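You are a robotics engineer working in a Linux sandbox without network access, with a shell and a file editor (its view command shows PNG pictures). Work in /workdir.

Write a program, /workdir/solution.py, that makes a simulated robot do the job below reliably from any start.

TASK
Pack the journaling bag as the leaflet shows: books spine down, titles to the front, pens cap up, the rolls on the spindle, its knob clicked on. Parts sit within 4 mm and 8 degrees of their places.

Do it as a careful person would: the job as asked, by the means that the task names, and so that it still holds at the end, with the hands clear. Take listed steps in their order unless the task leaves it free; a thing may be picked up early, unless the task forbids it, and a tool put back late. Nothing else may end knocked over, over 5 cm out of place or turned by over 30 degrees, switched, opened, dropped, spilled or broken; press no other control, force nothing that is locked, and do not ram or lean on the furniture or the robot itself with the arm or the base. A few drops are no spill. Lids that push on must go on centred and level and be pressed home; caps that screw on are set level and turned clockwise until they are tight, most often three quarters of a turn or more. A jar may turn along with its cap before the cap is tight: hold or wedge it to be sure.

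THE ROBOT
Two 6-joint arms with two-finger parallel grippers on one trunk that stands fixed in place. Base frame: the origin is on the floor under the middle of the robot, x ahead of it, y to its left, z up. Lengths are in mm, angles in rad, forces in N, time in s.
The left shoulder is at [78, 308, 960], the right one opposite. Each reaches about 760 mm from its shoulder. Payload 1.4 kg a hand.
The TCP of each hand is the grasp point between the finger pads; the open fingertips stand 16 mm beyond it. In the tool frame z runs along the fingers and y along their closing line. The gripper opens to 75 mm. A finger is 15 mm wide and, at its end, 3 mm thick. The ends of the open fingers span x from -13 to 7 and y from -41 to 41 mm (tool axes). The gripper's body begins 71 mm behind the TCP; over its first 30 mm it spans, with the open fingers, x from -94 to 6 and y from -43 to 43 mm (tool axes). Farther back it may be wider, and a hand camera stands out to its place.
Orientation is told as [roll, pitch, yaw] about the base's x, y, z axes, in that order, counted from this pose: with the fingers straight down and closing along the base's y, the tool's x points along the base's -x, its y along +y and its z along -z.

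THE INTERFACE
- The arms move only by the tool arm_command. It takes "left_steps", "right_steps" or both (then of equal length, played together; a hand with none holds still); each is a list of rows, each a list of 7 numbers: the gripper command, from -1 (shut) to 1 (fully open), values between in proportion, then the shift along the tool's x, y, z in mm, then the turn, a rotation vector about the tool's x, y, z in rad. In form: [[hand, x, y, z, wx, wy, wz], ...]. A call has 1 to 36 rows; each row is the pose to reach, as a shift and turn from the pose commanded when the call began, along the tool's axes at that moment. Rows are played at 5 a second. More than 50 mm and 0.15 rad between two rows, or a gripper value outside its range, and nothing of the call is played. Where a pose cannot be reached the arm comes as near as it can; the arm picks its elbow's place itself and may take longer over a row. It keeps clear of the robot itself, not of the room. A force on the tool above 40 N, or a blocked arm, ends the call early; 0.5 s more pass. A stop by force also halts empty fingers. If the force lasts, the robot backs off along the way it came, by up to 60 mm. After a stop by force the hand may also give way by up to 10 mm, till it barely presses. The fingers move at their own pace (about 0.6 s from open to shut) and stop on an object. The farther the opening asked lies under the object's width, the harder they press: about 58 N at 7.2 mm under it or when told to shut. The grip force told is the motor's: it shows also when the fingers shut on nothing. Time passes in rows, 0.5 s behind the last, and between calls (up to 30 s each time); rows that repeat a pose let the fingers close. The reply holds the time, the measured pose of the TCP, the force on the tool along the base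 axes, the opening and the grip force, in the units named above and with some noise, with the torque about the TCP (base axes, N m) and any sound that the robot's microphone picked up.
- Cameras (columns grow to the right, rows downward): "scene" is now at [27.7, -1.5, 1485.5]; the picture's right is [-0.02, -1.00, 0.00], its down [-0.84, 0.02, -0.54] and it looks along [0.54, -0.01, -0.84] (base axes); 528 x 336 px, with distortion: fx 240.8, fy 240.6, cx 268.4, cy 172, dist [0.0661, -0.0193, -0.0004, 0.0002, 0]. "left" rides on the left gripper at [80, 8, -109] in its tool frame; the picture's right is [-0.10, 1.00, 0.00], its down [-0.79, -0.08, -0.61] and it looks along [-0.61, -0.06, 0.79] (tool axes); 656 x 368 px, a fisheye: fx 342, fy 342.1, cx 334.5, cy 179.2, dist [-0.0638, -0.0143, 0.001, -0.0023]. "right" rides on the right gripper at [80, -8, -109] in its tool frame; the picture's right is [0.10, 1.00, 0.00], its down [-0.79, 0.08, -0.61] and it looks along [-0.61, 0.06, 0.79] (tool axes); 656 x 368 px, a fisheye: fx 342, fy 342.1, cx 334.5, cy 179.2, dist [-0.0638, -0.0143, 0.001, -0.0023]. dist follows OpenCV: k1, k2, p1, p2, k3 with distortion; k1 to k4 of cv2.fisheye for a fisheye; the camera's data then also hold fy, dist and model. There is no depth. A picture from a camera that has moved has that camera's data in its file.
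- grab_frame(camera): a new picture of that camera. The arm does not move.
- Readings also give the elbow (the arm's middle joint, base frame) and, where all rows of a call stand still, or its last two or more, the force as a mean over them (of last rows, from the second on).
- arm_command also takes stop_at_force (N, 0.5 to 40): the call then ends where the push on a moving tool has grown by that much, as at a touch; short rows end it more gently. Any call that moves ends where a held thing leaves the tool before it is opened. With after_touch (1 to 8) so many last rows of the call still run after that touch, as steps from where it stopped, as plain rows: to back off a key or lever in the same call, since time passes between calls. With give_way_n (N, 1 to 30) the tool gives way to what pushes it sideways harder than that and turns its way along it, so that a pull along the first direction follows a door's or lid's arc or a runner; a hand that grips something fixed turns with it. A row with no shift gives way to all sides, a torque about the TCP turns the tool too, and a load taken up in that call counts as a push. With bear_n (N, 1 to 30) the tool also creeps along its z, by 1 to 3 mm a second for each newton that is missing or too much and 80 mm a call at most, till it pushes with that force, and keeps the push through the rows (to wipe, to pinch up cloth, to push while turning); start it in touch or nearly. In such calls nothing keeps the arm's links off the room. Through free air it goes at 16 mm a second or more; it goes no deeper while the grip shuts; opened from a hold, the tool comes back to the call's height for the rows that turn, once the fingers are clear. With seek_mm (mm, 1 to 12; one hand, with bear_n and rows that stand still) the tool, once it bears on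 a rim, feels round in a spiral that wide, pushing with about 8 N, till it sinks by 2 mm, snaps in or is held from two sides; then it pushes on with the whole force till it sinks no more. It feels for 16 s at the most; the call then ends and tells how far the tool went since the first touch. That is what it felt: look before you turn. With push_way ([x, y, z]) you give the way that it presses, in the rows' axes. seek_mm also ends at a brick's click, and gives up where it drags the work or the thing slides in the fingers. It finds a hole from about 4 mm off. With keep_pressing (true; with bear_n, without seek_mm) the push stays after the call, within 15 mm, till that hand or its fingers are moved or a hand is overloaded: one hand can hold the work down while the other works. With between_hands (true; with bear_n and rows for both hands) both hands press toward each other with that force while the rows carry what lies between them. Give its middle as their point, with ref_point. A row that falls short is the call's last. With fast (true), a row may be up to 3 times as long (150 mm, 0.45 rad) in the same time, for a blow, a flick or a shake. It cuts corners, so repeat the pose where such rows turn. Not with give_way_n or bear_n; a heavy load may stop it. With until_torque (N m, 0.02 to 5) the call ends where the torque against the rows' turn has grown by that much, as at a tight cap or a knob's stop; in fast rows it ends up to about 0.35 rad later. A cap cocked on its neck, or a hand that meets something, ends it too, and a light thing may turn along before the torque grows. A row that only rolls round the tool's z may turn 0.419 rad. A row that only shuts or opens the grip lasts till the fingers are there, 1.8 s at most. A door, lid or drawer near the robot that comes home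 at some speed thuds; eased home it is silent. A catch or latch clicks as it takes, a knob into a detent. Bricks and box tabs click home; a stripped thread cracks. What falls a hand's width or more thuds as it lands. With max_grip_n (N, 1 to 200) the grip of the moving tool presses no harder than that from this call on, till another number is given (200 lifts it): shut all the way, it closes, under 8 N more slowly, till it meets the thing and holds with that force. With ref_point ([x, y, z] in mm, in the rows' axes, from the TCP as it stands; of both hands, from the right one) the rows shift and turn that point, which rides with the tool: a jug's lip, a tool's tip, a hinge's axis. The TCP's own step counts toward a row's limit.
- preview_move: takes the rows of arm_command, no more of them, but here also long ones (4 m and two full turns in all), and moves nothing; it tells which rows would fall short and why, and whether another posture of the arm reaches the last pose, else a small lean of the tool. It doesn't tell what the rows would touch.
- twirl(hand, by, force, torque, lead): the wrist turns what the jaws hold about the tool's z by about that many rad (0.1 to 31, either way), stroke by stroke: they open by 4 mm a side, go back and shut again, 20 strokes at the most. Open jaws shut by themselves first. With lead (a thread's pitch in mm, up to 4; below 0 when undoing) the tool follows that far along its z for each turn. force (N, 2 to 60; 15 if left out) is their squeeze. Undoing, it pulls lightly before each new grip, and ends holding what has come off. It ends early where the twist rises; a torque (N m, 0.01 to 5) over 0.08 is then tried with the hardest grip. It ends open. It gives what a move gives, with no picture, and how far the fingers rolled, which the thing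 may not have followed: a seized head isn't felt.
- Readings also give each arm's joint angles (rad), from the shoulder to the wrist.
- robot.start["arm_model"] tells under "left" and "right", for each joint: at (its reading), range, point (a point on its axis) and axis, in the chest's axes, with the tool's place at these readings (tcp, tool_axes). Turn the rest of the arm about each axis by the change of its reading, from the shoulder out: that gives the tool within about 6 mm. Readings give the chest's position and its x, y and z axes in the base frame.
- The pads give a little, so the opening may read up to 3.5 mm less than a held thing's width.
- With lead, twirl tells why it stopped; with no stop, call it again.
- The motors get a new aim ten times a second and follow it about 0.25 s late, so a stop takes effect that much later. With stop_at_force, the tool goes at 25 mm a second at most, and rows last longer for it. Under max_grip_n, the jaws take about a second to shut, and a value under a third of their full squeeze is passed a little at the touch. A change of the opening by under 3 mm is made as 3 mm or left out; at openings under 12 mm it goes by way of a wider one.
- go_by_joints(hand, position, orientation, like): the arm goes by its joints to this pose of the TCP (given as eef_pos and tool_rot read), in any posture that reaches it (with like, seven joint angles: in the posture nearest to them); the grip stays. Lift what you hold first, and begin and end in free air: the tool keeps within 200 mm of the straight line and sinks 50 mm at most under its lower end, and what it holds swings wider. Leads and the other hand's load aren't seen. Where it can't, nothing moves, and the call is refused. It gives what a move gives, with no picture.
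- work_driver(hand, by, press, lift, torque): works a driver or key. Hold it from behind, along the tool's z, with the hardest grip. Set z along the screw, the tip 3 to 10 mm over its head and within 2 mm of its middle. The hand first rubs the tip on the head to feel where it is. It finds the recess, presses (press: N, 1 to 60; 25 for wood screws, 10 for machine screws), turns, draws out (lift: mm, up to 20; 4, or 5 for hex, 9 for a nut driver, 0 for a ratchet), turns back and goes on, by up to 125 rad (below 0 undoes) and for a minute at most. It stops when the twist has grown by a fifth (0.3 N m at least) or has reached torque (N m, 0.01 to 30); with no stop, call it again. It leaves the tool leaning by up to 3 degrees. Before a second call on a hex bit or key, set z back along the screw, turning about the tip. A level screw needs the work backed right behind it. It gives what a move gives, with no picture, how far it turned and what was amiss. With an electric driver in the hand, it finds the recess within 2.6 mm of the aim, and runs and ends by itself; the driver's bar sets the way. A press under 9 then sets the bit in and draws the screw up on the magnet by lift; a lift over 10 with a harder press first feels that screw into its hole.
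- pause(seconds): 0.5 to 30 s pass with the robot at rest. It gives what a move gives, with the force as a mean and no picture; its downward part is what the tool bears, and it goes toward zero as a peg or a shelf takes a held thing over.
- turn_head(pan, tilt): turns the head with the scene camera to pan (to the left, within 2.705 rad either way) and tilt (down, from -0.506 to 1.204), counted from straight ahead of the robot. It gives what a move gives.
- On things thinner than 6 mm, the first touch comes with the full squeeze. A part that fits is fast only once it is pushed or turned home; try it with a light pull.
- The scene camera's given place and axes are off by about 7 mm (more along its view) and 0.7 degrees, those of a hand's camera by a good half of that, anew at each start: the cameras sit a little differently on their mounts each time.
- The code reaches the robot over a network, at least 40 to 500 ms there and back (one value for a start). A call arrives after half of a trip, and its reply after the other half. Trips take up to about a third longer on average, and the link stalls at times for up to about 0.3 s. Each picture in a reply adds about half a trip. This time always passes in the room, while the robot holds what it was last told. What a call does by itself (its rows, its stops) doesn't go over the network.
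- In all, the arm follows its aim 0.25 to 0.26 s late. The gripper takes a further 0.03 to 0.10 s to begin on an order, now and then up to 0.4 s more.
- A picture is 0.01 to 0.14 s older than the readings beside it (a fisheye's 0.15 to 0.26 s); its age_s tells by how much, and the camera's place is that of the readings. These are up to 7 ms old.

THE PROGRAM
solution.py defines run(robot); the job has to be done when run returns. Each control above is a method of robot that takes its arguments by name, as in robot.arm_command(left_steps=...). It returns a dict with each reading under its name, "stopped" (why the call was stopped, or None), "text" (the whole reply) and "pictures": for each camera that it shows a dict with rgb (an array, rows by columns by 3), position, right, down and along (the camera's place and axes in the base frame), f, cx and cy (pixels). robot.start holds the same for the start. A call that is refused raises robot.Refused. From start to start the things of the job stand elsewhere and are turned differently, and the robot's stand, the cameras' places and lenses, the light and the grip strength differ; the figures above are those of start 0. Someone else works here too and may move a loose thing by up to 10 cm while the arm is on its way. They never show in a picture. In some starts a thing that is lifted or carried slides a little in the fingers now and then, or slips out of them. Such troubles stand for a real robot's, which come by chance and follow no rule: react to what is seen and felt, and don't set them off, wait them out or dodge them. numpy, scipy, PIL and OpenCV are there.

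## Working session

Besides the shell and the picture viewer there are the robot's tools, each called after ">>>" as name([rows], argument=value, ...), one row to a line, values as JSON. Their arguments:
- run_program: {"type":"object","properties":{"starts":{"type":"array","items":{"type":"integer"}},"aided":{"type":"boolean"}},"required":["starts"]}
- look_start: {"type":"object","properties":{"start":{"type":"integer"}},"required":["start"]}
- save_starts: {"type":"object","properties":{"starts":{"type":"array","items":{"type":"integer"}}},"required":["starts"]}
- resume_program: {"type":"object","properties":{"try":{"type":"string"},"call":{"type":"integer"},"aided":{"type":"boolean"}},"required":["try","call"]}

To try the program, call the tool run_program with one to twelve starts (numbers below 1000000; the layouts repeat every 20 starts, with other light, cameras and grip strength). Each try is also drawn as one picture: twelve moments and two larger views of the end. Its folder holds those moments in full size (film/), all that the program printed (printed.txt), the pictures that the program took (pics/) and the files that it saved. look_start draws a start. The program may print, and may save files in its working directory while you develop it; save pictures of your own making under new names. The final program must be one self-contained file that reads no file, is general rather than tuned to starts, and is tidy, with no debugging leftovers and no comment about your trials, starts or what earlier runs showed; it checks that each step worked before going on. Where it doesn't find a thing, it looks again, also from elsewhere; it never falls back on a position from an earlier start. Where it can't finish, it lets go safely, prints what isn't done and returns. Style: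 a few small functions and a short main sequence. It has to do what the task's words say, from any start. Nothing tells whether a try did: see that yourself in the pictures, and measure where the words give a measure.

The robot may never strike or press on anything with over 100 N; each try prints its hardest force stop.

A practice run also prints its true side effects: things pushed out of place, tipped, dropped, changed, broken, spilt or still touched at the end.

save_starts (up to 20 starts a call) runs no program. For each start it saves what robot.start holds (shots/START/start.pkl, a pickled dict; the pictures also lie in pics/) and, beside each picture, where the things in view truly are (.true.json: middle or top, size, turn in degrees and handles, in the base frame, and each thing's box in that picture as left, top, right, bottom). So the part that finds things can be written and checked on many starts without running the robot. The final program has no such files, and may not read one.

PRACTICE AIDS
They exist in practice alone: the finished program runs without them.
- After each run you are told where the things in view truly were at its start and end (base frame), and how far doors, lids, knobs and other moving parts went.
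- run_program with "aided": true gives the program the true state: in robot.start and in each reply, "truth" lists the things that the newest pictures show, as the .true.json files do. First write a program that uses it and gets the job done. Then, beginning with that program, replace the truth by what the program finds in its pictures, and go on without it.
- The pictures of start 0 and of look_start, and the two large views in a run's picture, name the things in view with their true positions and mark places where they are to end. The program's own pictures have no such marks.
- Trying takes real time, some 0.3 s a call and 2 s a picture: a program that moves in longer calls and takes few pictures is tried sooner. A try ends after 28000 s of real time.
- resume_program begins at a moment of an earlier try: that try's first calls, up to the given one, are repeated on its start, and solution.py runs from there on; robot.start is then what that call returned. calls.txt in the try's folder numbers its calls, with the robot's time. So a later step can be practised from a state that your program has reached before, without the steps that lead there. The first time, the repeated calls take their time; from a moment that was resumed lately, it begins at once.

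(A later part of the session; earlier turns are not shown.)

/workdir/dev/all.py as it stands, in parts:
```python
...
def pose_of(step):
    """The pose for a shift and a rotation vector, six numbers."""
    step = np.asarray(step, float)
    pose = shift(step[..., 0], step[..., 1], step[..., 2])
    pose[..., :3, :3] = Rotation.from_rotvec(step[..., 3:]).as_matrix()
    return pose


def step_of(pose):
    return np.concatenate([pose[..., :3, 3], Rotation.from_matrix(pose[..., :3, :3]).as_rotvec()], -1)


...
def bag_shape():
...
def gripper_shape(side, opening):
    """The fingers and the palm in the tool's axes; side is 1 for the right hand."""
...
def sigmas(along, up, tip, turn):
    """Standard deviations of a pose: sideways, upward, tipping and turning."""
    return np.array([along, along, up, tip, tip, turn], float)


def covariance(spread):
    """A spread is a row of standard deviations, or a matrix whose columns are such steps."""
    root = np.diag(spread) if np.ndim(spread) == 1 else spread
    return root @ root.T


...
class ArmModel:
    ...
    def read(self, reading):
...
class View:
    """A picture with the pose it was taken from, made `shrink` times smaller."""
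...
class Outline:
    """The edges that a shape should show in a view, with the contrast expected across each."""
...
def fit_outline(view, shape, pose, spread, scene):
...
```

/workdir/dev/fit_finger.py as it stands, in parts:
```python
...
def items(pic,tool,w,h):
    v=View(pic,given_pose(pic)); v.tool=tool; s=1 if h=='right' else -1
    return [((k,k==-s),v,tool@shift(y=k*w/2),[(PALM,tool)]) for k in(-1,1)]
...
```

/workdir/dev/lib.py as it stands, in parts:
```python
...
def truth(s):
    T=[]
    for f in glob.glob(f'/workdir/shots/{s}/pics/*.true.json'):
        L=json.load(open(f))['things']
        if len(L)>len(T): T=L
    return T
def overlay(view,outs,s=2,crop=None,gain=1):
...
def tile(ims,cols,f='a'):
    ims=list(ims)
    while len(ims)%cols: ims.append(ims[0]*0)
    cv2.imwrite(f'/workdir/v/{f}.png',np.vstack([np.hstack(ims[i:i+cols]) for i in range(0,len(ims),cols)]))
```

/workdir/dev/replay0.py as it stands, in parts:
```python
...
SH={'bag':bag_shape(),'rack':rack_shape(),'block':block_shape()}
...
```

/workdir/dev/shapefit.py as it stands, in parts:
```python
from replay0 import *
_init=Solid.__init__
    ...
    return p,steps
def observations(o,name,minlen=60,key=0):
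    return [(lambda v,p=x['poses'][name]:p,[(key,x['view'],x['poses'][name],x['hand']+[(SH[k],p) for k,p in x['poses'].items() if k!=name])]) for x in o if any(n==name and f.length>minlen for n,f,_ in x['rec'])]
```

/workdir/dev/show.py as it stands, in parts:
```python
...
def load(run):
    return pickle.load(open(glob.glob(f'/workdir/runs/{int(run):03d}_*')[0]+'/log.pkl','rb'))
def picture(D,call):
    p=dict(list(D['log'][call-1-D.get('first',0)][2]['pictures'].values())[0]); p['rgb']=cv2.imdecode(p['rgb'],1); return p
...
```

>>> run_program(starts=[0,7,15])

```text
start 0: the program ran to its end; ended at 27 s after 3 calls; force stops 0; side effects: none; picture: runs/012_start0/film.png
truly, at the start (base frame, mm): journaling bag middle [530.0, -145.0, 805.0], turned -90.0 degrees; ticket album middle [462.0, 110.0, 796.0], turned -95.0 degrees; pocket diary middle [499.0, 106.0, 802.0], turned -95.0 degrees; sketchbook middle [537.0, 103.0, 808.0], turned -95.0 degrees; travel journal middle [575.0, 100.0, 816.0], turned -95.0 degrees; felt pen middle [509.0, -382.0, 823.0], turned -92.0 degrees; felt pen middle [557.0, -331.0, 823.0], turned -92.0 degrees; felt pen middle [462.0, -432.0, 823.0], turned -92.0 degrees; felt pen middle [555.0, -383.0, 823.0], turned -92.0 degrees; felt pen middle [508.0, -434.0, 823.0], turned -92.0 degrees; short ruler middle [515.0, -330.0, 831.0], turned -92.0 degrees; paste stick middle [463.0, -380.0, 810.0], turned -92.0 degrees; sleeved eraser middle [419.0, -327.0, 798.0], turned -92.0 degrees; correction roller middle [397.0, -137.0, 786.0], turned 100.0 degrees; peg stamp middle [615.0, -437.0, 780.0], turned 148.0 degrees; small ink pad middle [502.0, -504.0, 777.0], turned 123.0 degrees
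truly, at the end (base frame, mm): journaling bag middle [530.0, -145.0, 805.0], turned -90.0 degrees; ticket album middle [462.0, 110.0, 796.0], turned -95.0 degrees; pocket diary middle [499.0, 106.0, 802.0], turned -95.0 degrees; sketchbook middle [537.0, 103.0, 808.0], turned -95.0 degrees; travel journal middle [575.0, 100.0, 816.0], turned -95.0 degrees; felt pen middle [509.0, -382.0, 823.0], turned -92.0 degrees; felt pen middle [557.0, -331.0, 823.0], turned -92.0 degrees; felt pen middle [462.0, -432.0, 823.0], turned -92.0 degrees; felt pen middle [555.0, -383.0, 823.0], turned -92.0 degrees; felt pen middle [508.0, -434.0, 823.0], turned -92.0 degrees; short ruler middle [515.0, -330.0, 831.0], turned -92.0 degrees; paste stick middle [463.0, -380.0, 810.0], turned -92.0 degrees; sleeved eraser middle [419.0, -327.0, 798.0], turned -92.0 degrees; correction roller middle [397.0, -137.0, 786.0], turned 100.0 degrees; peg stamp middle [615.0, -437.0, 780.0], turned 148.0 degrees; small ink pad middle [502.0, -504.0, 777.0], turned 123.0 degrees
begin 19:51:16 2 vm
pause 8.1 10.7
move 6.1 18.7
both 6.4 26.6
end 19:51:37

start 7: the program ran to its end; ended at 26 s after 3 calls; force stops 0; side effects: none; picture: runs/012_start7/film.png
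truly, at the start (base frame, mm): journaling bag middle [476.0, -162.0, 805.0], turned -90.0 degrees; ticket album middle [476.0, 109.0, 796.0], turned -90.0 degrees; pocket diary middle [514.0, 109.0, 802.0], turned -90.0 degrees; sketchbook middle [552.0, 109.0, 808.0], turned -90.0 degrees; travel journal middle [590.0, 109.0, 816.0], turned -90.0 degrees; felt pen middle [523.0, -395.0, 823.0], turned -90.0 degrees; felt pen middle [569.0, -343.0, 823.0], turned -90.0 degrees; felt pen middle [477.0, -447.0, 823.0], turned -90.0 degrees; felt pen middle [569.0, -395.0, 823.0], turned -90.0 degrees; felt pen middle [523.0, -447.0, 823.0], turned -90.0 degrees; short ruler middle [526.0, -343.0, 831.0], turned -90.0 degrees; paste stick middle [477.0, -395.0, 810.0], turned -90.0 degrees; sleeved eraser middle [431.0, -343.0, 798.0], turned -90.0 degrees; correction roller middle [664.0, -257.0, 786.0], turned 177.0 degrees; peg stamp middle [610.0, -344.0, 780.0], turned -19.0 degrees; small ink pad middle [384.0, -489.0, 777.0], turned -132.0 degrees
truly, at the end (base frame, mm): journaling bag middle [476.0, -162.0, 805.0], turned -90.0 degrees; ticket album middle [476.0, 109.0, 796.0], turned -90.0 degrees; pocket diary middle [514.0, 109.0, 802.0], turned -90.0 degrees; sketchbook middle [552.0, 109.0, 808.0], turned -90.0 degrees; travel journal middle [590.0, 109.0, 816.0], turned -90.0 degrees; felt pen middle [523.0, -395.0, 823.0], turned -90.0 degrees; felt pen middle [569.0, -343.0, 823.0], turned -90.0 degrees; felt pen middle [477.0, -447.0, 823.0], turned -90.0 degrees; felt pen middle [569.0, -395.0, 823.0], turned -90.0 degrees; felt pen middle [523.0, -447.0, 823.0], turned -90.0 degrees; short ruler middle [526.0, -343.0, 831.0], turned -90.0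 degrees; paste stick middle [477.0, -395.0, 810.0], turned -90.0 degrees; sleeved eraser middle [431.0, -343.0, 798.0], turned -90.0 degrees; correction roller middle [664.0, -257.0, 786.0], turned 177.0 degrees; peg stamp middle [610.0, -344.0, 780.0], turned -19.0 degrees; small ink pad middle [384.0, -489.0, 777.0], turned -132.0 degrees
begin 19:51:14 2 vm
pause 8.0 10.6
move 6.3 18.3
both 5.9 26.0
end 19:51:34

start 15: the program ran to its end; ended at 26 s after 3 calls; force stops 0; side effects: none; picture: runs/012_start15/film.png
truly, at the start (base frame, mm): journaling bag middle [490.0, 37.0, 805.0], turned -167.0 degrees; ticket album middle [456.0, 285.0, 796.0], turned -95.0 degrees; pocket diary middle [494.0, 281.0, 802.0], turned -95.0 degrees; sketchbook middle [532.0, 278.0, 808.0], turned -95.0 degrees; travel journal middle [570.0, 275.0, 816.0], turned -95.0 degrees; felt pen middle [486.0, -223.0, 823.0], turned -93.0 degrees; felt pen middle [535.0, -174.0, 823.0], turned -93.0 degrees; felt pen middle [437.0, -272.0, 823.0], turned -93.0 degrees; felt pen middle [532.0, -226.0, 823.0], turned -93.0 degrees; felt pen middle [483.0, -275.0, 823.0], turned -93.0 degrees; short ruler middle [493.0, -171.0, 831.0], turned -93.0 degrees; paste stick middle [440.0, -220.0, 810.0], turned -93.0 degrees; sleeved eraser middle [397.0, -166.0, 798.0], turned -93.0 degrees; correction roller middle [411.0, -310.0, 786.0], turned 179.0 degrees; peg stamp middle [524.0, -95.0, 780.0], turned -63.0 degrees; small ink pad middle [354.0, -226.0, 777.0], turned 160.0 degrees
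truly, at the end (base frame, mm): journaling bag middle [490.0, 37.0, 805.0], turned -167.0 degrees; ticket album middle [456.0, 285.0, 796.0], turned -95.0 degrees; pocket diary middle [494.0, 281.0, 802.0], turned -95.0 degrees; sketchbook middle [532.0, 278.0, 808.0], turned -95.0 degrees; travel journal middle [570.0, 275.0, 816.0], turned -95.0 degrees; felt pen middle [486.0, -223.0, 823.0], turned -93.0 degrees; felt pen middle [535.0, -174.0, 823.0], turned -93.0 degrees; felt pen middle [437.0, -272.0, 823.0], turned -93.0 degrees; felt pen middle [532.0, -226.0, 823.0], turned -93.0 degrees; felt pen middle [483.0, -275.0, 823.0], turned -93.0 degrees; short ruler middle [493.0, -171.0, 831.0], turned -93.0 degrees; paste stick middle [440.0, -220.0, 810.0], turned -93.0 degrees; sleeved eraser middle [397.0, -166.0, 798.0], turned -93.0 degrees; correction roller middle [411.0, -310.0, 786.0], turned 179.0 degrees; peg stamp middle [524.0, -95.0, 780.0], turned -63.0 degrees; small ink pad middle [354.0, -226.0, 777.0], turned 160.0 degrees
begin 19:51:15 2 vm
pause 7.7 10.6
move 6.2 18.2
both 5.5 25.8
end 19:51:34
```

```bash
cd /workdir; cat runs/010_start13/calls.txt | cut -c1-140 | sed -n 20,62p; cd dev; python - <<'E'
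from show import *
D=load(10)
for i in (5,6,7,30): print(D['log'][i][0], list(D['log'][i][2].get('pictures',{}).keys()))
print(D['log'][38][2]['text'])
E
```

```text
20 70.3 s grab_frame
21 74.5 s arm_command
22 74.8 s grab_frame
23 81.4 s arm_command
24 88.2 s arm_command
25 88.5 s grab_frame
26 91.0 s arm_command
27 91.3 s grab_frame
28 95.2 s arm_command
29 98.5 s arm_command
30 100.0 s arm_command
31 102.3 s arm_command
32 106.5 s arm_command
33 106.7 s grab_frame
34 109.1 s arm_command
35 112.5 s arm_command
36 112.8 s grab_frame
37 116.6 s arm_command
38 120.0 s arm_command
39 122.7 s arm_command
40 125.4 s arm_command
41 125.6 s grab_frame
42 128.0 s arm_command
43 130.1 s arm_command
44 130.3 s grab_frame
45 135.0 s arm_command
46 135.2 s grab_frame
47 138.1 s arm_command
48 138.3 s grab_frame
49 140.4 s arm_command
50 142.8 s arm_command
51 146.4 s arm_command
52 146.7 s grab_frame
53 150.0 s arm_command
54 153.3 s arm_command
55 153.5 s grab_frame
56 157.3 s arm_command
57 160.7 s arm_command
58 164.2 s arm_command
59 166.2 s arm_command
60 166.4 s grab_frame
61 168.9 s arm_command
62 171.3 s arm_command
arm_command []
grab_frame ['left']
arm_command []
arm_command []
time_s: 122.7
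left_eef_pos: [468.8, -2.4, 869.4]
left_tool_rot: [-0.002, -0.265, -1.679]
left_force: [1.1, -0.8, -0.4]
left_wrist_torque: [0.03, 0.01, 0.02]
left_gripper_width: 9.1
left_finger_force: 59.7
left_joint angles: [0.634, 1.035, 0.0, 0.698, 1.276, 1.34, -1.03]
left_elbow: [258.9, 153.9, 1095.2]
right_eef_pos: [199.4, -528.1, 1027.7]
right_tool_rot: [0.016, -0.028, -1.011]
right_force: [0.2, -1.1, 0.2]
right_wrist_torque: [-0.03, -0.01, 0.0]
right_gripper_width: 74.9
right_finger_force: 0.0
right_joint angles: [-1.03, 0.141, 0.0, 1.478, 1.494, 1.553, -0.019]
right_elbow: [89.0, -349.1, 1221.0]
left joints allow a turn about the tool's z of: [0.873, -0.349]
chest position: [-0.0, -0.0, 960.1]
chest axes: [[1.0, 0.0, 0.0], [0.0, 1.0, 0.0], [0.0, 0.0, 1.0]]
head pan, tilt: [0.002, 1.0]
```

```bash
cd /workdir; cd dev; export OMP_NUM_THREADS=1 OPENBLAS_NUM_THREADS=1; python show.py 10 1 2 106 33
```

```text
(no output)
```

View /workdir/v/a.png

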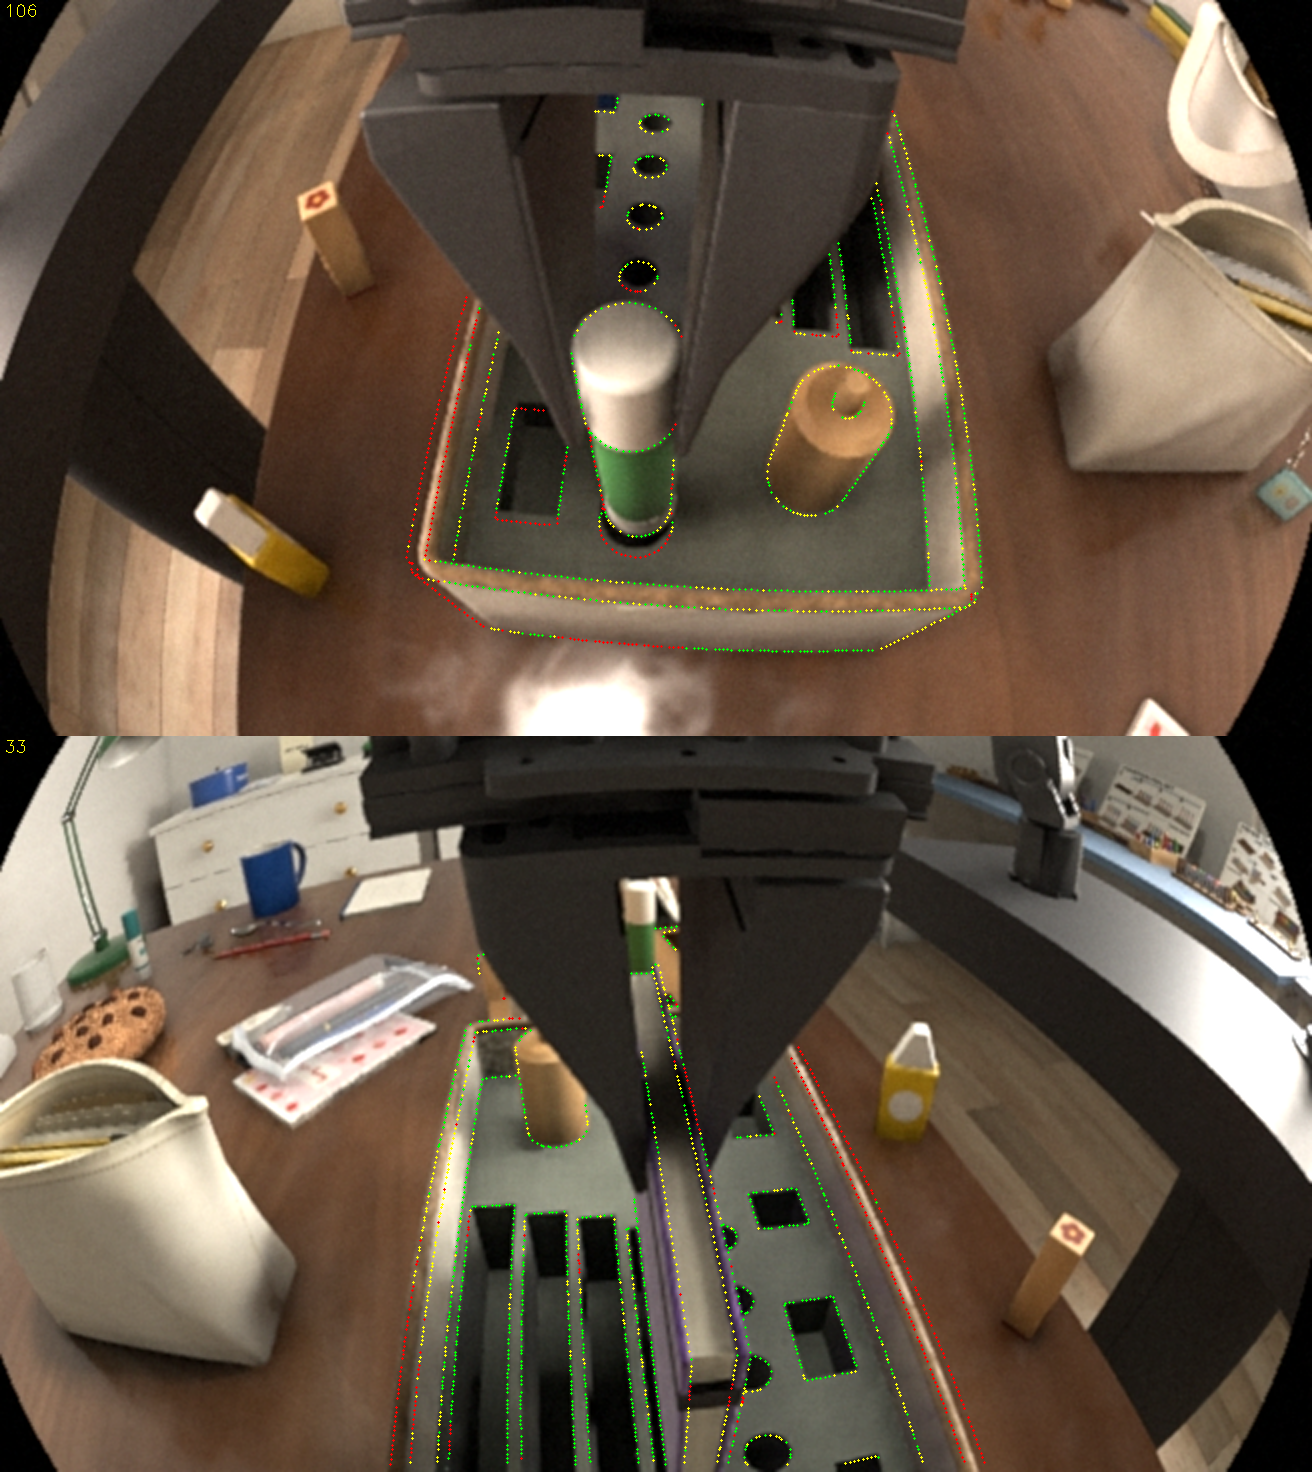

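```bash
cd /workdir/dev; export OMP_NUM_THREADS=1 OPENBLAS_NUM_THREADS=1; python show.py 10 2 1.5 8 10 14 16 18 22 -n
```

```text
Traceback (most recent call last):
  File "/workdir/dev/show.py", line 17, in <module>
    try: v,o=outlines(D,c)
             ~~~~~~~~^^^^^
  File "/workdir/dev/show.py", line 10, in outlines
    s=shot(D,call); v=View(picture(D,call),s['camera']); hands=[(gripper_shape(a,round(w,1)),p) for a,w,p in s['arms']]
  File "/workdir/dev/show.py", line 8, in shot
    def shot(D,call): return [s for s in D['shots'] if s['call']==call][-1]
                             ~~~~~~~~~~~~~~~~~~~~~~~~~~~~~~~~~~~~~~~~~~^^^^
IndexError: list index out of range

During handling of the above exception, another exception occurred:

Traceback (most recent call last):
  File "/workdir/dev/show.py", line 18, in <module>
    except IndexError: p=picture(D,c); v,o=View(p,given_pose(p)),[]
                         ~~~~~~~^^^^^
  File "/workdir/dev/show.py", line 7, in picture
    p=dict(list(D['log'][call-1-D.get('first',0)][2]['pictures'].values())[0]); p['rgb']=cv2.imdecode(p['rgb'],1); return p
           ~~~~~~~~~~~~~~~~~~~~~~~~~~~~~~~~~~~~~~~~~~~~~~~~~~~~~~~~~~~~~~~^^^
IndexError: list index out of range
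```

View /workdir/v/a.png

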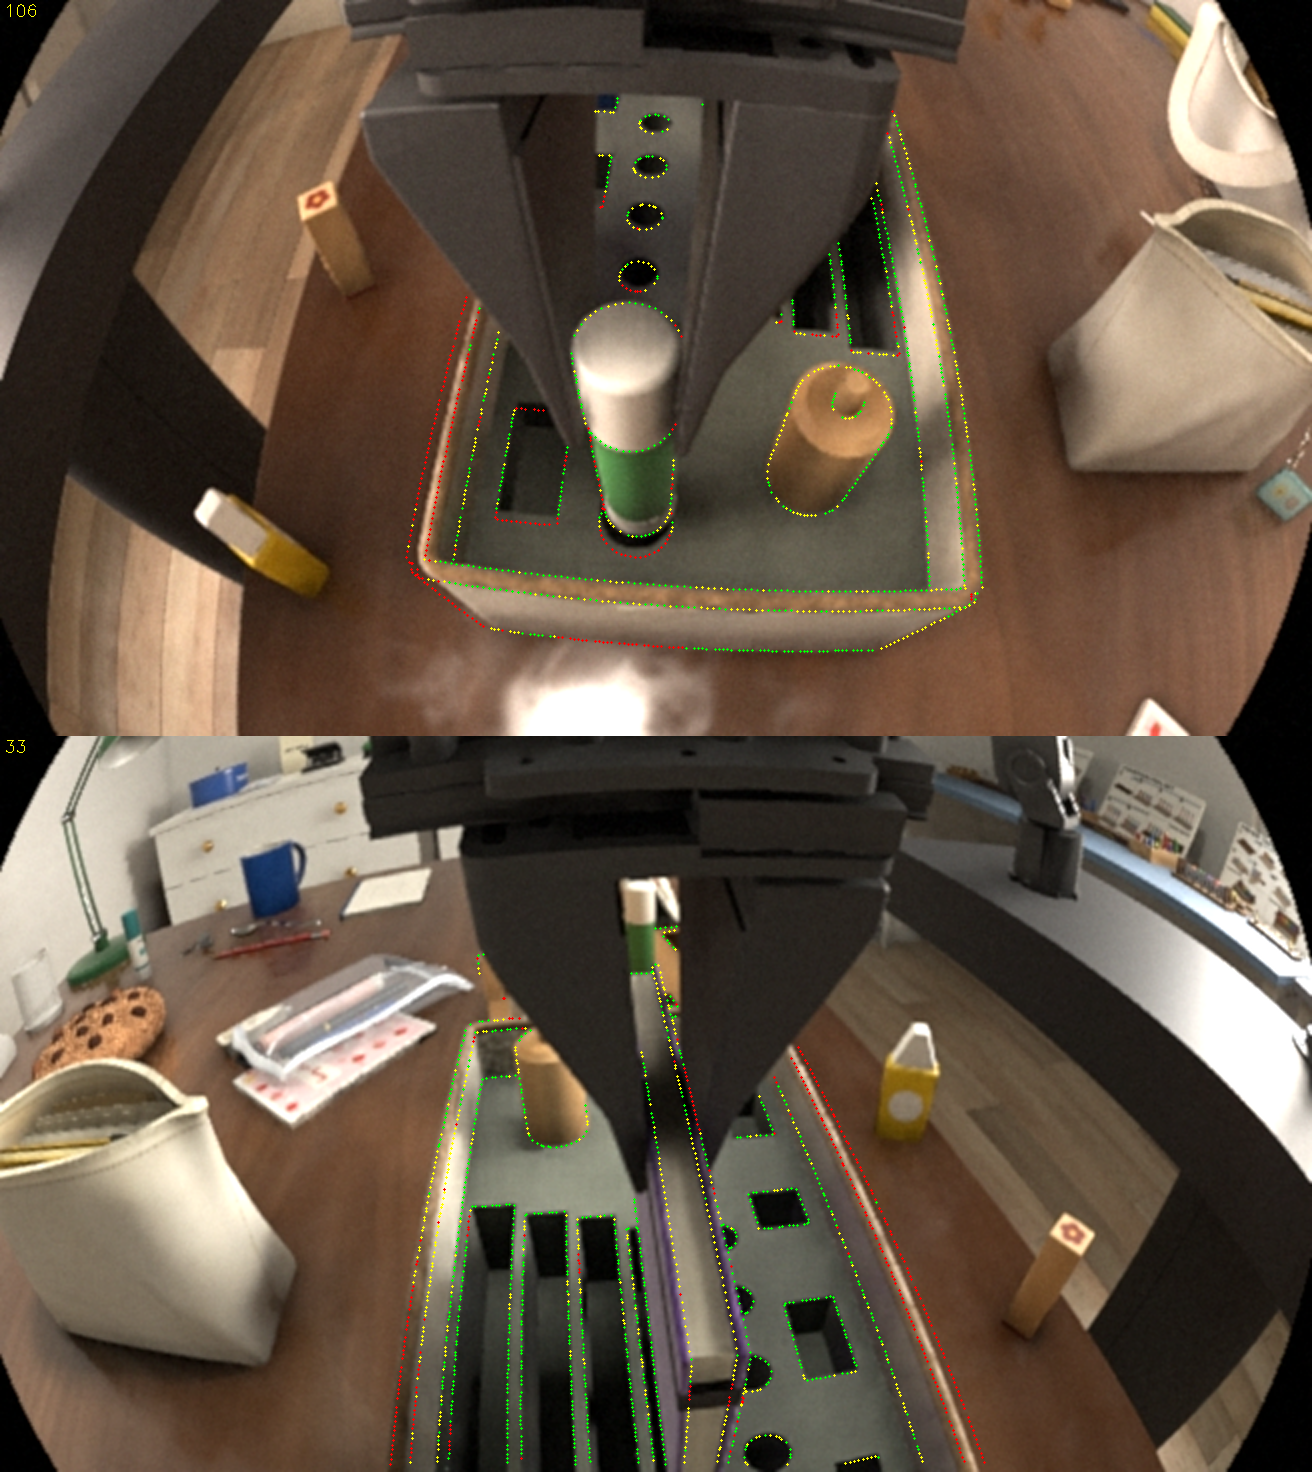

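```bash
cd /workdir/dev; export OMP_NUM_THREADS=1 OPENBLAS_NUM_THREADS=1; sed -i 's/^from replay0 import \*/from show import */' shapefit.py; python - <<'E'
s=open('shapefit.py').read()
s=s[:s.index('def observations')]
s+='''def observations(D,name,minlen=60,key=0,calls=None,minq=0):
    out=[]
    for x in D['shots']:
        if name in x['fits'] and x['fits'][name][1]>minlen and x['fits'][name][0]>minq and (calls is None or x['call'] in calls):
            v=View(picture(D,x['call']),x['camera'])
            if not v.fisheye: continue
            v.call=x['call']; hands=[(gripper_shape(a,round(w,1)),p) for a,w,p in x['arms']]
            out.append((lambda v,p=x['poses'][name]:p,[(key,v,x['poses'][name],hands+[(SH[k],p) for k,p in x['poses'].items() if k!=name])]))
    return out
def moved(obs,steps):
    return [(lambda v,p=g[0][2]@pose_of(s):p,[(k,v,p@pose_of(s),sc) for k,v,p,sc in g]) for (a,g),s in zip(obs,steps)]
'''
open('shapefit.py','w').write(s)
E
cat > t3.py <<'E'
from shapefit import *
D=load(10); print([s['call'] for s in D['shots']])
obs=observations(D,'bag',1000)
full=bag_shape(); holes=bag_shape(); holes.edges,holes.mouth=full.edges[full.mouth],full.mouth[full.mouth]
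k=holes.edges[:,0,2]<60; holes.edges,holes.mouth=holes.edges[k],holes.mouth[k]
steps=[]
for a,[(key,v,p,sc)] in obs:
    q=p
    for s in (1,.5):
        f=fit_outline(v,holes,q,covariance(sigmas(2.5,2.5,.008,.008)*s),sc); q=q@pose_of(f.step)
    steps.append(step_of(inverse(p)@q)); print(v.call,f'{f.quality:.2f} {f.length:.0f}',steps[-1]*(1,1,1,1e3,1e3,1e3))
pickle.dump(steps,open('/tmp/bagsteps.pkl','wb'))
obs=moved(obs,steps); ims=[]
for a,[(key,v,p,sc)] in obs:
    if v.call in (6,8,15,18,44,94): ims.append(overlay(v,[Outline(v,full,p,sc,2000)],2,gain=1.3))
tile(ims,2)
E
python t3.py
```

```text
[4, 7, 9, 11, 13, 16, 18, 20, 22, 25, 27, 33, 36, 41, 44, 46, 48, 52, 55, 60, 63, 66, 68, 74, 77, 81, 85, 91, 94, 96, 98, 103, 106, 110, 114, 119, 124, 127, 130, 132, 134, 140, 143, 147, 152, 158, 161, 163, 165, 170, 173, 178, 181]
7 0.71 1076 [-2.4   0.6   2.36 20.04 38.27  1.68]
9 0.67 1730 [-1.13  0.34  0.09 16.59  4.56  4.45]
11 0.66 805 [-2.3  -1.43  1.64  7.8   7.01  6.24]
13 0.75 1011 [-0.65  0.11  0.34  4.04 14.6  -1.08]
16 0.66 1585 [-1.34  0.43 -0.8   2.62 12.54  6.29]
18 0.71 1350 [-0.6   0.07 -0.36  0.49  9.23  2.05]
20 0.68 795 [-0.87  0.25 -0.06  6.61 -4.55 -2.23]
22 0.69 1645 [-1.14 -0.11 -0.05  0.04  6.63  4.87]
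33 0.68 1357 [-0.07 -0.12 -0.45  2.65 10.88 -2.32]
36 0.69 1604 [-0.43  0.15  0.05  2.42  9.13 -1.09]
41 0.66 1937 [-0.05 -0.2  -0.58 -0.33  7.07 -1.16]
44 0.64 1658 [-0.34 -0.16 -0.45 -1.41  8.79 -1.29]
46 0.60 203 [-1.79 -0.87  0.6   3.61  5.51  4.47]
52 0.71 526 [-0.16 -0.04 -0.24  1.39  9.88 -3.14]
55 0.66 1143 [-0.04 -0.12 -0.29 -0.27  7.1  -2.57]
60 0.62 1465 [ 0.08 -0.21 -0.21  1.6   6.29 -2.78]
63 0.61 1009 [ 0.27 -0.25 -0.82 -1.25  6.62 -2.82]
66 0.69 361 [-0.53 -1.26  0.67  3.9  -0.94  2.64]
68 0.55 165 [-0.52 -1.11  0.44  2.37 -2.7   0.08]
74 0.81 789 [-0.65 -0.54 -0.22 -8.48 -0.3   1.14]
77 0.75 656 [ -0.76  -2.31  -0.05 -14.84  -0.29   0.95]
81 0.70 661 [ -1.44  -3.04  -0.59 -14.64  -0.2    2.94]
85 0.74 676 [ -1.09  -2.97  -0.68 -16.66  -1.51   1.16]
91 0.80 544 [ -0.46  -2.74  -0.44 -14.3   -4.05  -5.43]
94 0.72 812 [-1.46 -2.84  0.94 -5.41  1.46  1.36]
96 0.49 235 [ 0.24 -0.58  1.48  1.87  2.32  2.71]
103 0.63 741 [-0.75 -0.33 -0.04 -0.37  6.46  1.11]
106 0.64 670 [-2.93  0.22 -1.53 -1.07 -2.25 -3.22]
110 0.62 543 [-3.2   0.63 -2.57 -0.86 -2.75 -1.24]
114 0.59 558 [-3.18  0.51 -2.65 -0.52 -1.72 -2.86]
119 0.60 575 [-3.03  0.64 -2.85  0.53 -3.73 -2.67]
124 0.63 568 [-3.13  0.63 -2.65  2.33 -3.43 -3.71]
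127 0.64 585 [-3.56  1.26 -4.31 -1.46 -1.34 -3.2 ]
130 0.46 805 [-2.76 -0.05 -1.61  1.46 -6.93 -1.68]
132 0.50 339 [-3.3  -0.17 -1.03  4.14 -4.43  0.9 ]
140 0.52 942 [-1.33  0.07 -1.27 -0.51  0.41 -2.93]
143 0.52 1010 [-1.63  0.12 -0.91  5.87  3.87 -1.63]
147 0.52 996 [-2.08  0.18 -1.38  4.53  1.05 -1.06]
152 0.52 979 [-1.73  0.25 -1.55  4.75  1.26 -1.82]
158 0.52 1086 [-1.54  0.52 -1.7   6.52  2.46 -3.2 ]
161 0.53 1042 [-1.39  0.26 -1.06  6.72  2.51 -1.09]
170 0.53 938 [-0.02 -0.42  0.66  5.48 -6.79 -2.25]
173 0.53 1073 [  0.03  -0.11   1.12   1.61 -12.98  -1.01]
178 0.58 864 [-0.41 -0.58  0.75 -1.03 -8.3   1.46]
181 0.54 853 [  0.44  -3.45   0.65  -3.87 -13.37  21.9 ]
```

```bash
cd /workdir/dev; export OMP_NUM_THREADS=1 OPENBLAS_NUM_THREADS=1; cat > t4.py <<'E'
from shapefit import *
D=load(10); obs=moved(observations(D,'bag',1000),pickle.load(open('/tmp/bagsteps.pkl','rb'))); ims=[]
for a,[(key,v,p,sc)] in obs:
    if v.call in (7,9,18,22):
        o=Outline(v,SH['bag'],p,sc,700); c=o.pixels.mean(0); ims.append(overlay(v,[o],3,crop=(c,320),gain=1.3))
tile(ims,2)
E
python t4.py
```

```text
(no output)
```

View /workdir/v/a.png

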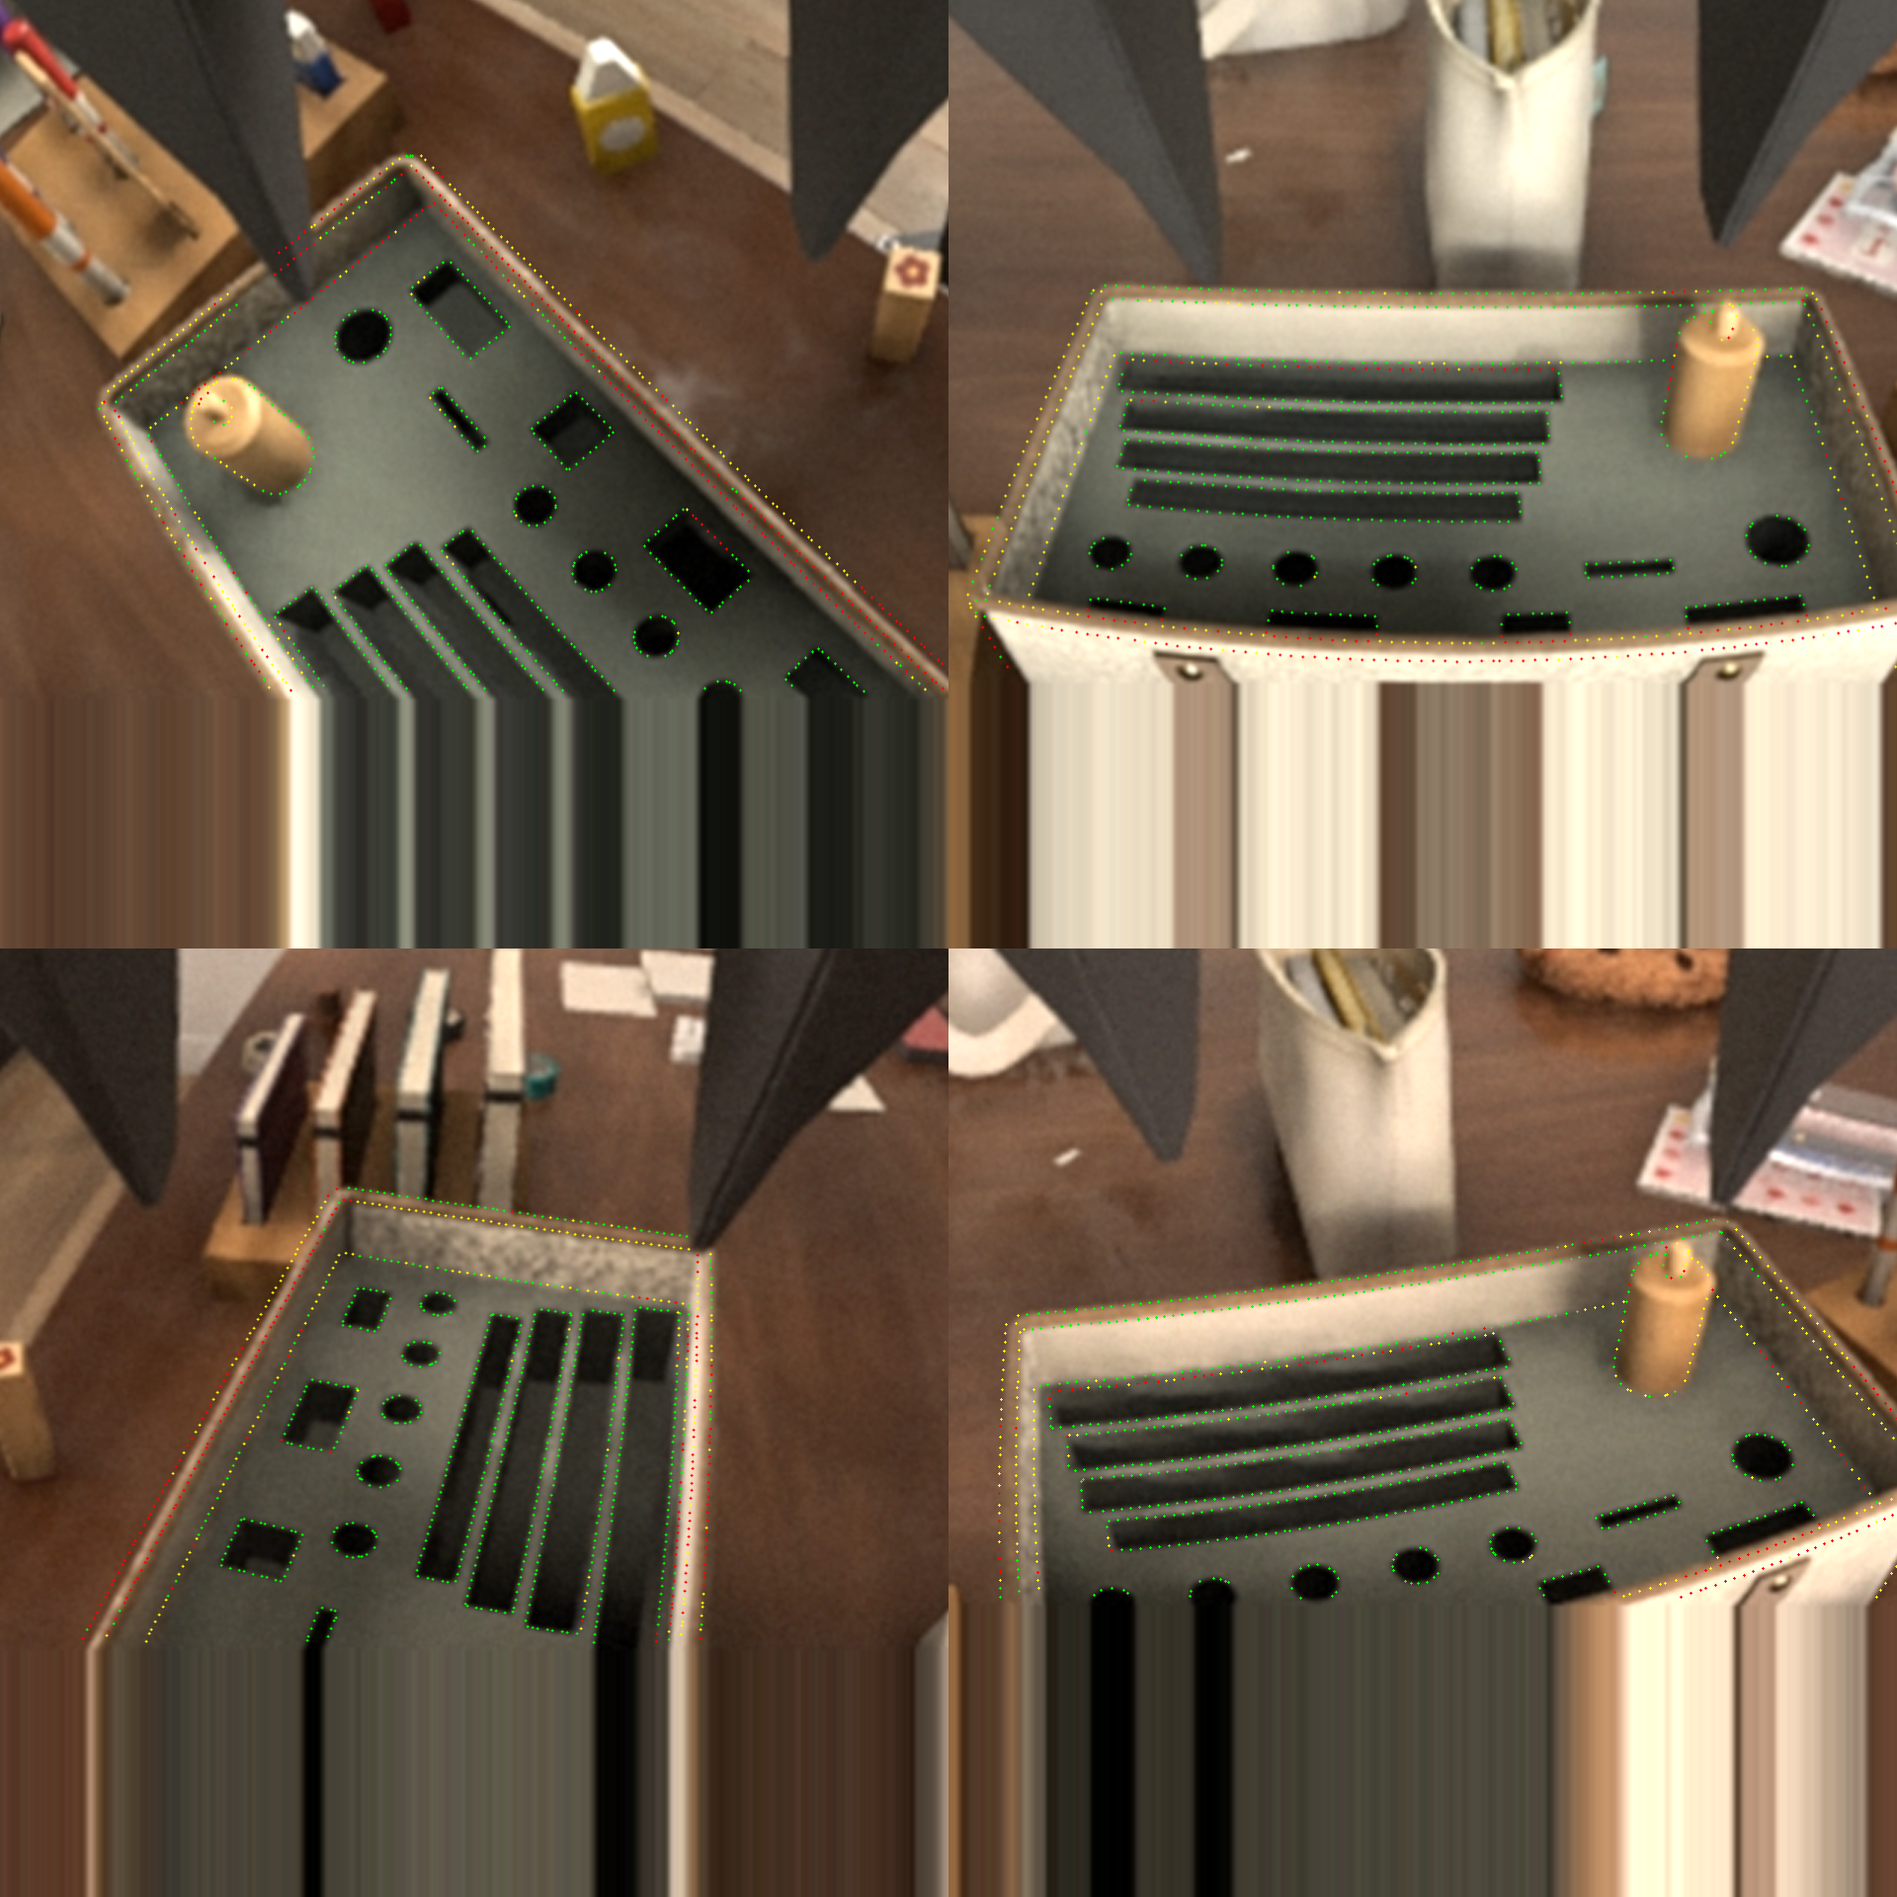

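```bash
cd /workdir/dev; python - <<'E'
from lib import *
for s in (5,13,0):
    for t in truth(s)[:16]:
        if s==5 or t['name']=='journaling bag': print(s,{k:v for k,v in t.items() if k not in('box',)})
E
ls ../runs/010_start13/film | head -20; ls ../runs/010_start13/pics | tail -5; sed -n 1,92p ba_bag.py | cut -c1-200 | head -60
```

```text
5 {'name': 'journaling bag', 'centre': [384.0, -46.0, 805.0], 'size': [270.0, 150.0, 111.0], 'yaw': -90.0, 'tilt': 0, 'foot_top_z': [750.0, 861.0]}
5 {'name': 'ticket album', 'centre': [270.0, 216.0, 796.0], 'size': [125.0, 10.0, 80.0], 'yaw': -85.0, 'tilt': 0, 'foot_top_z': [756.0, 836.0]}
5 {'name': 'pocket diary', 'centre': [308.0, 220.0, 802.0], 'size': [140.0, 12.0, 92.0], 'yaw': -85.0, 'tilt': 0, 'foot_top_z': [756.0, 848.0]}
5 {'name': 'sketchbook', 'centre': [346.0, 224.0, 808.0], 'size': [148.0, 14.0, 105.0], 'yaw': -85.0, 'tilt': 0, 'foot_top_z': [756.0, 861.0]}
5 {'name': 'travel journal', 'centre': [383.0, 227.0, 816.0], 'size': [160.0, 16.0, 120.0], 'yaw': -85.0, 'tilt': 0, 'foot_top_z': [756.0, 876.0]}
5 {'name': 'felt pen', 'centre': [373.0, -295.0, 823.0], 'size': [13.0, 13.0, 135.0], 'yaw': -90.0, 'tilt': 0, 'foot_top_z': [756.0, 891.0]}
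5 {'name': 'felt pen', 'centre': [419.0, -243.0, 823.0], 'size': [13.0, 13.0, 135.0], 'yaw': -90.0, 'tilt': 0, 'foot_top_z': [756.0, 891.0]}
5 {'name': 'felt pen', 'centre': [327.0, -347.0, 823.0], 'size': [13.0, 13.0, 135.0], 'yaw': -90.0, 'tilt': 0, 'foot_top_z': [756.0, 891.0]}
5 {'name': 'felt pen', 'centre': [419.0, -295.0, 823.0], 'size': [13.0, 13.0, 135.0], 'yaw': -90.0, 'tilt': 0, 'foot_top_z': [756.0, 891.0]}
5 {'name': 'felt pen', 'centre': [373.0, -347.0, 823.0], 'size': [13.0, 13.0, 135.0], 'yaw': -90.0, 'tilt': 0, 'foot_top_z': [756.0, 891.0]}
5 {'name': 'short ruler', 'centre': [376.0, -243.0, 831.0], 'size': [26.0, 4.0, 150.0], 'yaw': -90.0, 'tilt': 3, 'foot_top_z': [756.0, 906.0]}
5 {'name': 'paste stick', 'centre': [327.0, -295.0, 810.0], 'size': [20.0, 20.0, 85.0], 'yaw': -90.0, 'tilt': 0, 'foot_top_z': [768.0, 853.0]}
5 {'name': 'sleeved eraser', 'centre': [281.0, -243.0, 798.0], 'size': [22.0, 12.0, 60.0], 'yaw': -90.0, 'tilt': 0, 'foot_top_z': [768.0, 828.0]}
5 {'name': 'correction roller', 'centre': [279.0, -183.0, 786.0], 'size': [30.0, 16.0, 72.0], 'yaw': -117.0, 'tilt': 0, 'foot_top_z': [750.0, 822.0]}
5 {'name': 'peg stamp', 'centre': [256.0, -391.0, 780.0], 'size': [18.0, 18.0, 61.0], 'yaw': -157.0, 'tilt': 0, 'foot_top_z': [750.0, 811.0]}
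5 {'name': 'small ink pad', 'centre': [505.0, -248.0, 777.0], 'size': [36.0, 17.0, 54.0], 'yaw': 136.0, 'tilt': 0, 'foot_top_z': [750.0, 804.0]}
13 {'name': 'journaling bag', 'centre': [465.0, -49.0, 805.0], 'size': [270.0, 150.0, 111.0], 'yaw': -97.0, 'tilt': 0, 'foot_top_z': [750.0, 861.0]}
0 {'name': 'journaling bag', 'centre': [530.0, -145.0, 805.0], 'size': [270.0, 150.0, 111.0], 'yaw': -90.0, 'tilt': 0, 'foot_top_z': [750.0, 861.0]}
00_0s.png
01_25s.png
02_60s.png
03_81s.png
04_102s.png
05_135s.png
06_164s.png
07_213s.png
08_254s.png
09_303s.png
10_380s.png
11_444s.png
208_right.png
213_right.json
213_right.png
216_right.json
216_right.png
from base0 import *
from scipy.ndimage import map_coordinates, gaussian_filter
from scipy.optimize import least_squares
import sys
L=pickle.load(open('../runs/005_start5/log.pkl','rb'))['log']
B=T4(Rz(-np.pi/2),[384,-46,750])
ZD=54
HOLES=[['r',-43,58.3,162,17.5],['r',-43,37.5,150,15.8],['r',-43,18.3,142,13.7],['r',-43,1.2,127,11.7]]+[['c',-108+30*i,-25.5,13.8,13.8] for i in range(5)]+[['r',53.4,-26,27.8,5.3],['c',102.4,-19.5,21.
def unit():
    out=[]
    for k,(kind,x,y,a,b) in enumerate(HOLES):
        if kind=='c':
            for t in np.arange(0,2*np.pi,2*np.pi/20): out.append([k,.5*np.cos(t),.5*np.sin(t),np.cos(t),np.sin(t)])
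        else:
            for s in(-1,1):
                for t in np.linspace(-.5+1.5/a,.5-1.5/a,int(a/3)): out.append([k,t,s*.5,0,s])
                for t in np.linspace(-.5+1.5/b,.5-1.5/b,max(2,int(b/2.5))): out.append([k,s*.5,t,s,0])
    return np.array(out)
U=unit(); KI=U[:,0].astype(int)
G0=np.array([h[1:] for h in HOLES],float)
def pts(G): return np.c_[G[KI,:2]+G[KI,2:]*U[:,1:3],np.full(len(U),ZD)]
NRM=np.c_[U[:,3:5],np.zeros(len(U))]
def gmask(h):
    S=np.array([l['pic']['rgb'] for l in L if l['h']==h],float).mean(-1)
    m=(S.std(0)<22)&(S.mean(0)<110)
    m=cv2.morphologyEx(m.astype(np.uint8),cv2.MORPH_OPEN,np.ones((3,3)))
    P=np.array([[235,222],[245,30],[335,30],[335,70],[420,85],[410,238],[420,238],[545,85],[500,0],[180,0],[122,75],[230,222]])
    if h=='left': P=np.array([[243,238],[228,85],[328,70],[328,30],[403,30],[415,222],[425,222],[535,75],[480,0],[160,0],[100,80],[235,238]])
    m=np.zeros((368,656),np.uint8); cv2.fillPoly(m,[P],1); m=cv2.dilate(m,np.ones((11,11)))
    return m[::-1,::-1]>0
GM={h:gmask(h) for h in('left','right')}
def visible(l,Tco,X):
    p=l['pic']; uv=proj(p,ap(Tco,X)); o=inv(Tco)[:3,3]
    ok=(uv[:,0]>8)&(uv[:,0]<647)&(uv[:,1]>5)&(uv[:,1]<362)&(np.hypot(uv[:,0]-334,uv[:,1]-179)<320)
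    iv=np.clip(uv.round().astype(int),0,[655,367]); ok&=~GM[l['h']][iv[:,1],iv[:,0]]
    Y=X+(o-X)*((80-X[:,2])/(o[2]-X[:,2]))[:,None]; ok&=(np.abs(Y[:,0])<127)&(np.abs(Y[:,1])<67)
    for z in range(60,112,8):
        Y=X+(o-X)*((z-X[:,2])/(o[2]-X[:,2]))[:,None]; ok&=np.hypot(Y[:,0]-87,Y[:,1]-36)>18
    return ok
def match(l,Tco,X,N,rng):
    p=l['pic']; ok=visible(l,Tco,X)
    uv=proj(p,ap(Tco,X)); t=proj(p,ap(Tco,X+np.cross([0,0,1],N)*.5))-uv; n=np.c_[t[:,1],-t[:,0]]; n/=np.linalg.norm(n,axis=1)[:,None]
    n*=np.sign(((proj(p,ap(Tco,X+N*.5))-uv)*n).sum(1))[:,None]
    if 'g' not in l: l['g']=gaussian_filter(p['rgb'].astype(float).mean(-1),0.6)
    s=np.arange(-rng-1,rng+1.01,.5); Q=uv[:,None]+n[:,None]*s[:,None]
    I=map_coordinates(l['g'],[Q[...,1],Q[...,0]],order=1,mode='nearest'); D=I[:,2:]-I[:,:-2]; s=s[1:-1]
    k=np.clip(D.argmax(1),1,len(s)-2); r=np.arange(len(k)); a,b,c=D[r,k-1],D[r,k],D[r,k+1]
    d=s[k]+.25*(a-c)/np.minimum(a-2*b+c,-1e-6); ok&=(b>6)&(b>=a)&(b>=c)
    return ok,uv+n*d[:,None],n
def dT(v): return T4(rv(v[:3]),v[3:])
def refine(l,Tco,G,rngs=(10,6,4,2.5,2)):
    X=pts(G)
    for rng in rngs:
        ok,q,n=match(l,Tco,X,NRM,rng)
        if ok.sum()<40: return Tco,0,0
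        f=lambda v:np.r_[((proj(l['pic'],ap(Tco@dT(v),X[ok]))-q[ok])*n[ok]).sum(1),v[:3]*10,v[3:]*.05]
        r=least_squares(f,np.zeros(6),loss='cauchy',f_scale=rng/5); Tco=Tco@dT(r.x)
    return Tco,ok.sum(),np.median(np.abs(r.fun[:-6]))
def coarse(l):
    p=l['pic']; T0=inv(cam_T(p))@B; best=None
```

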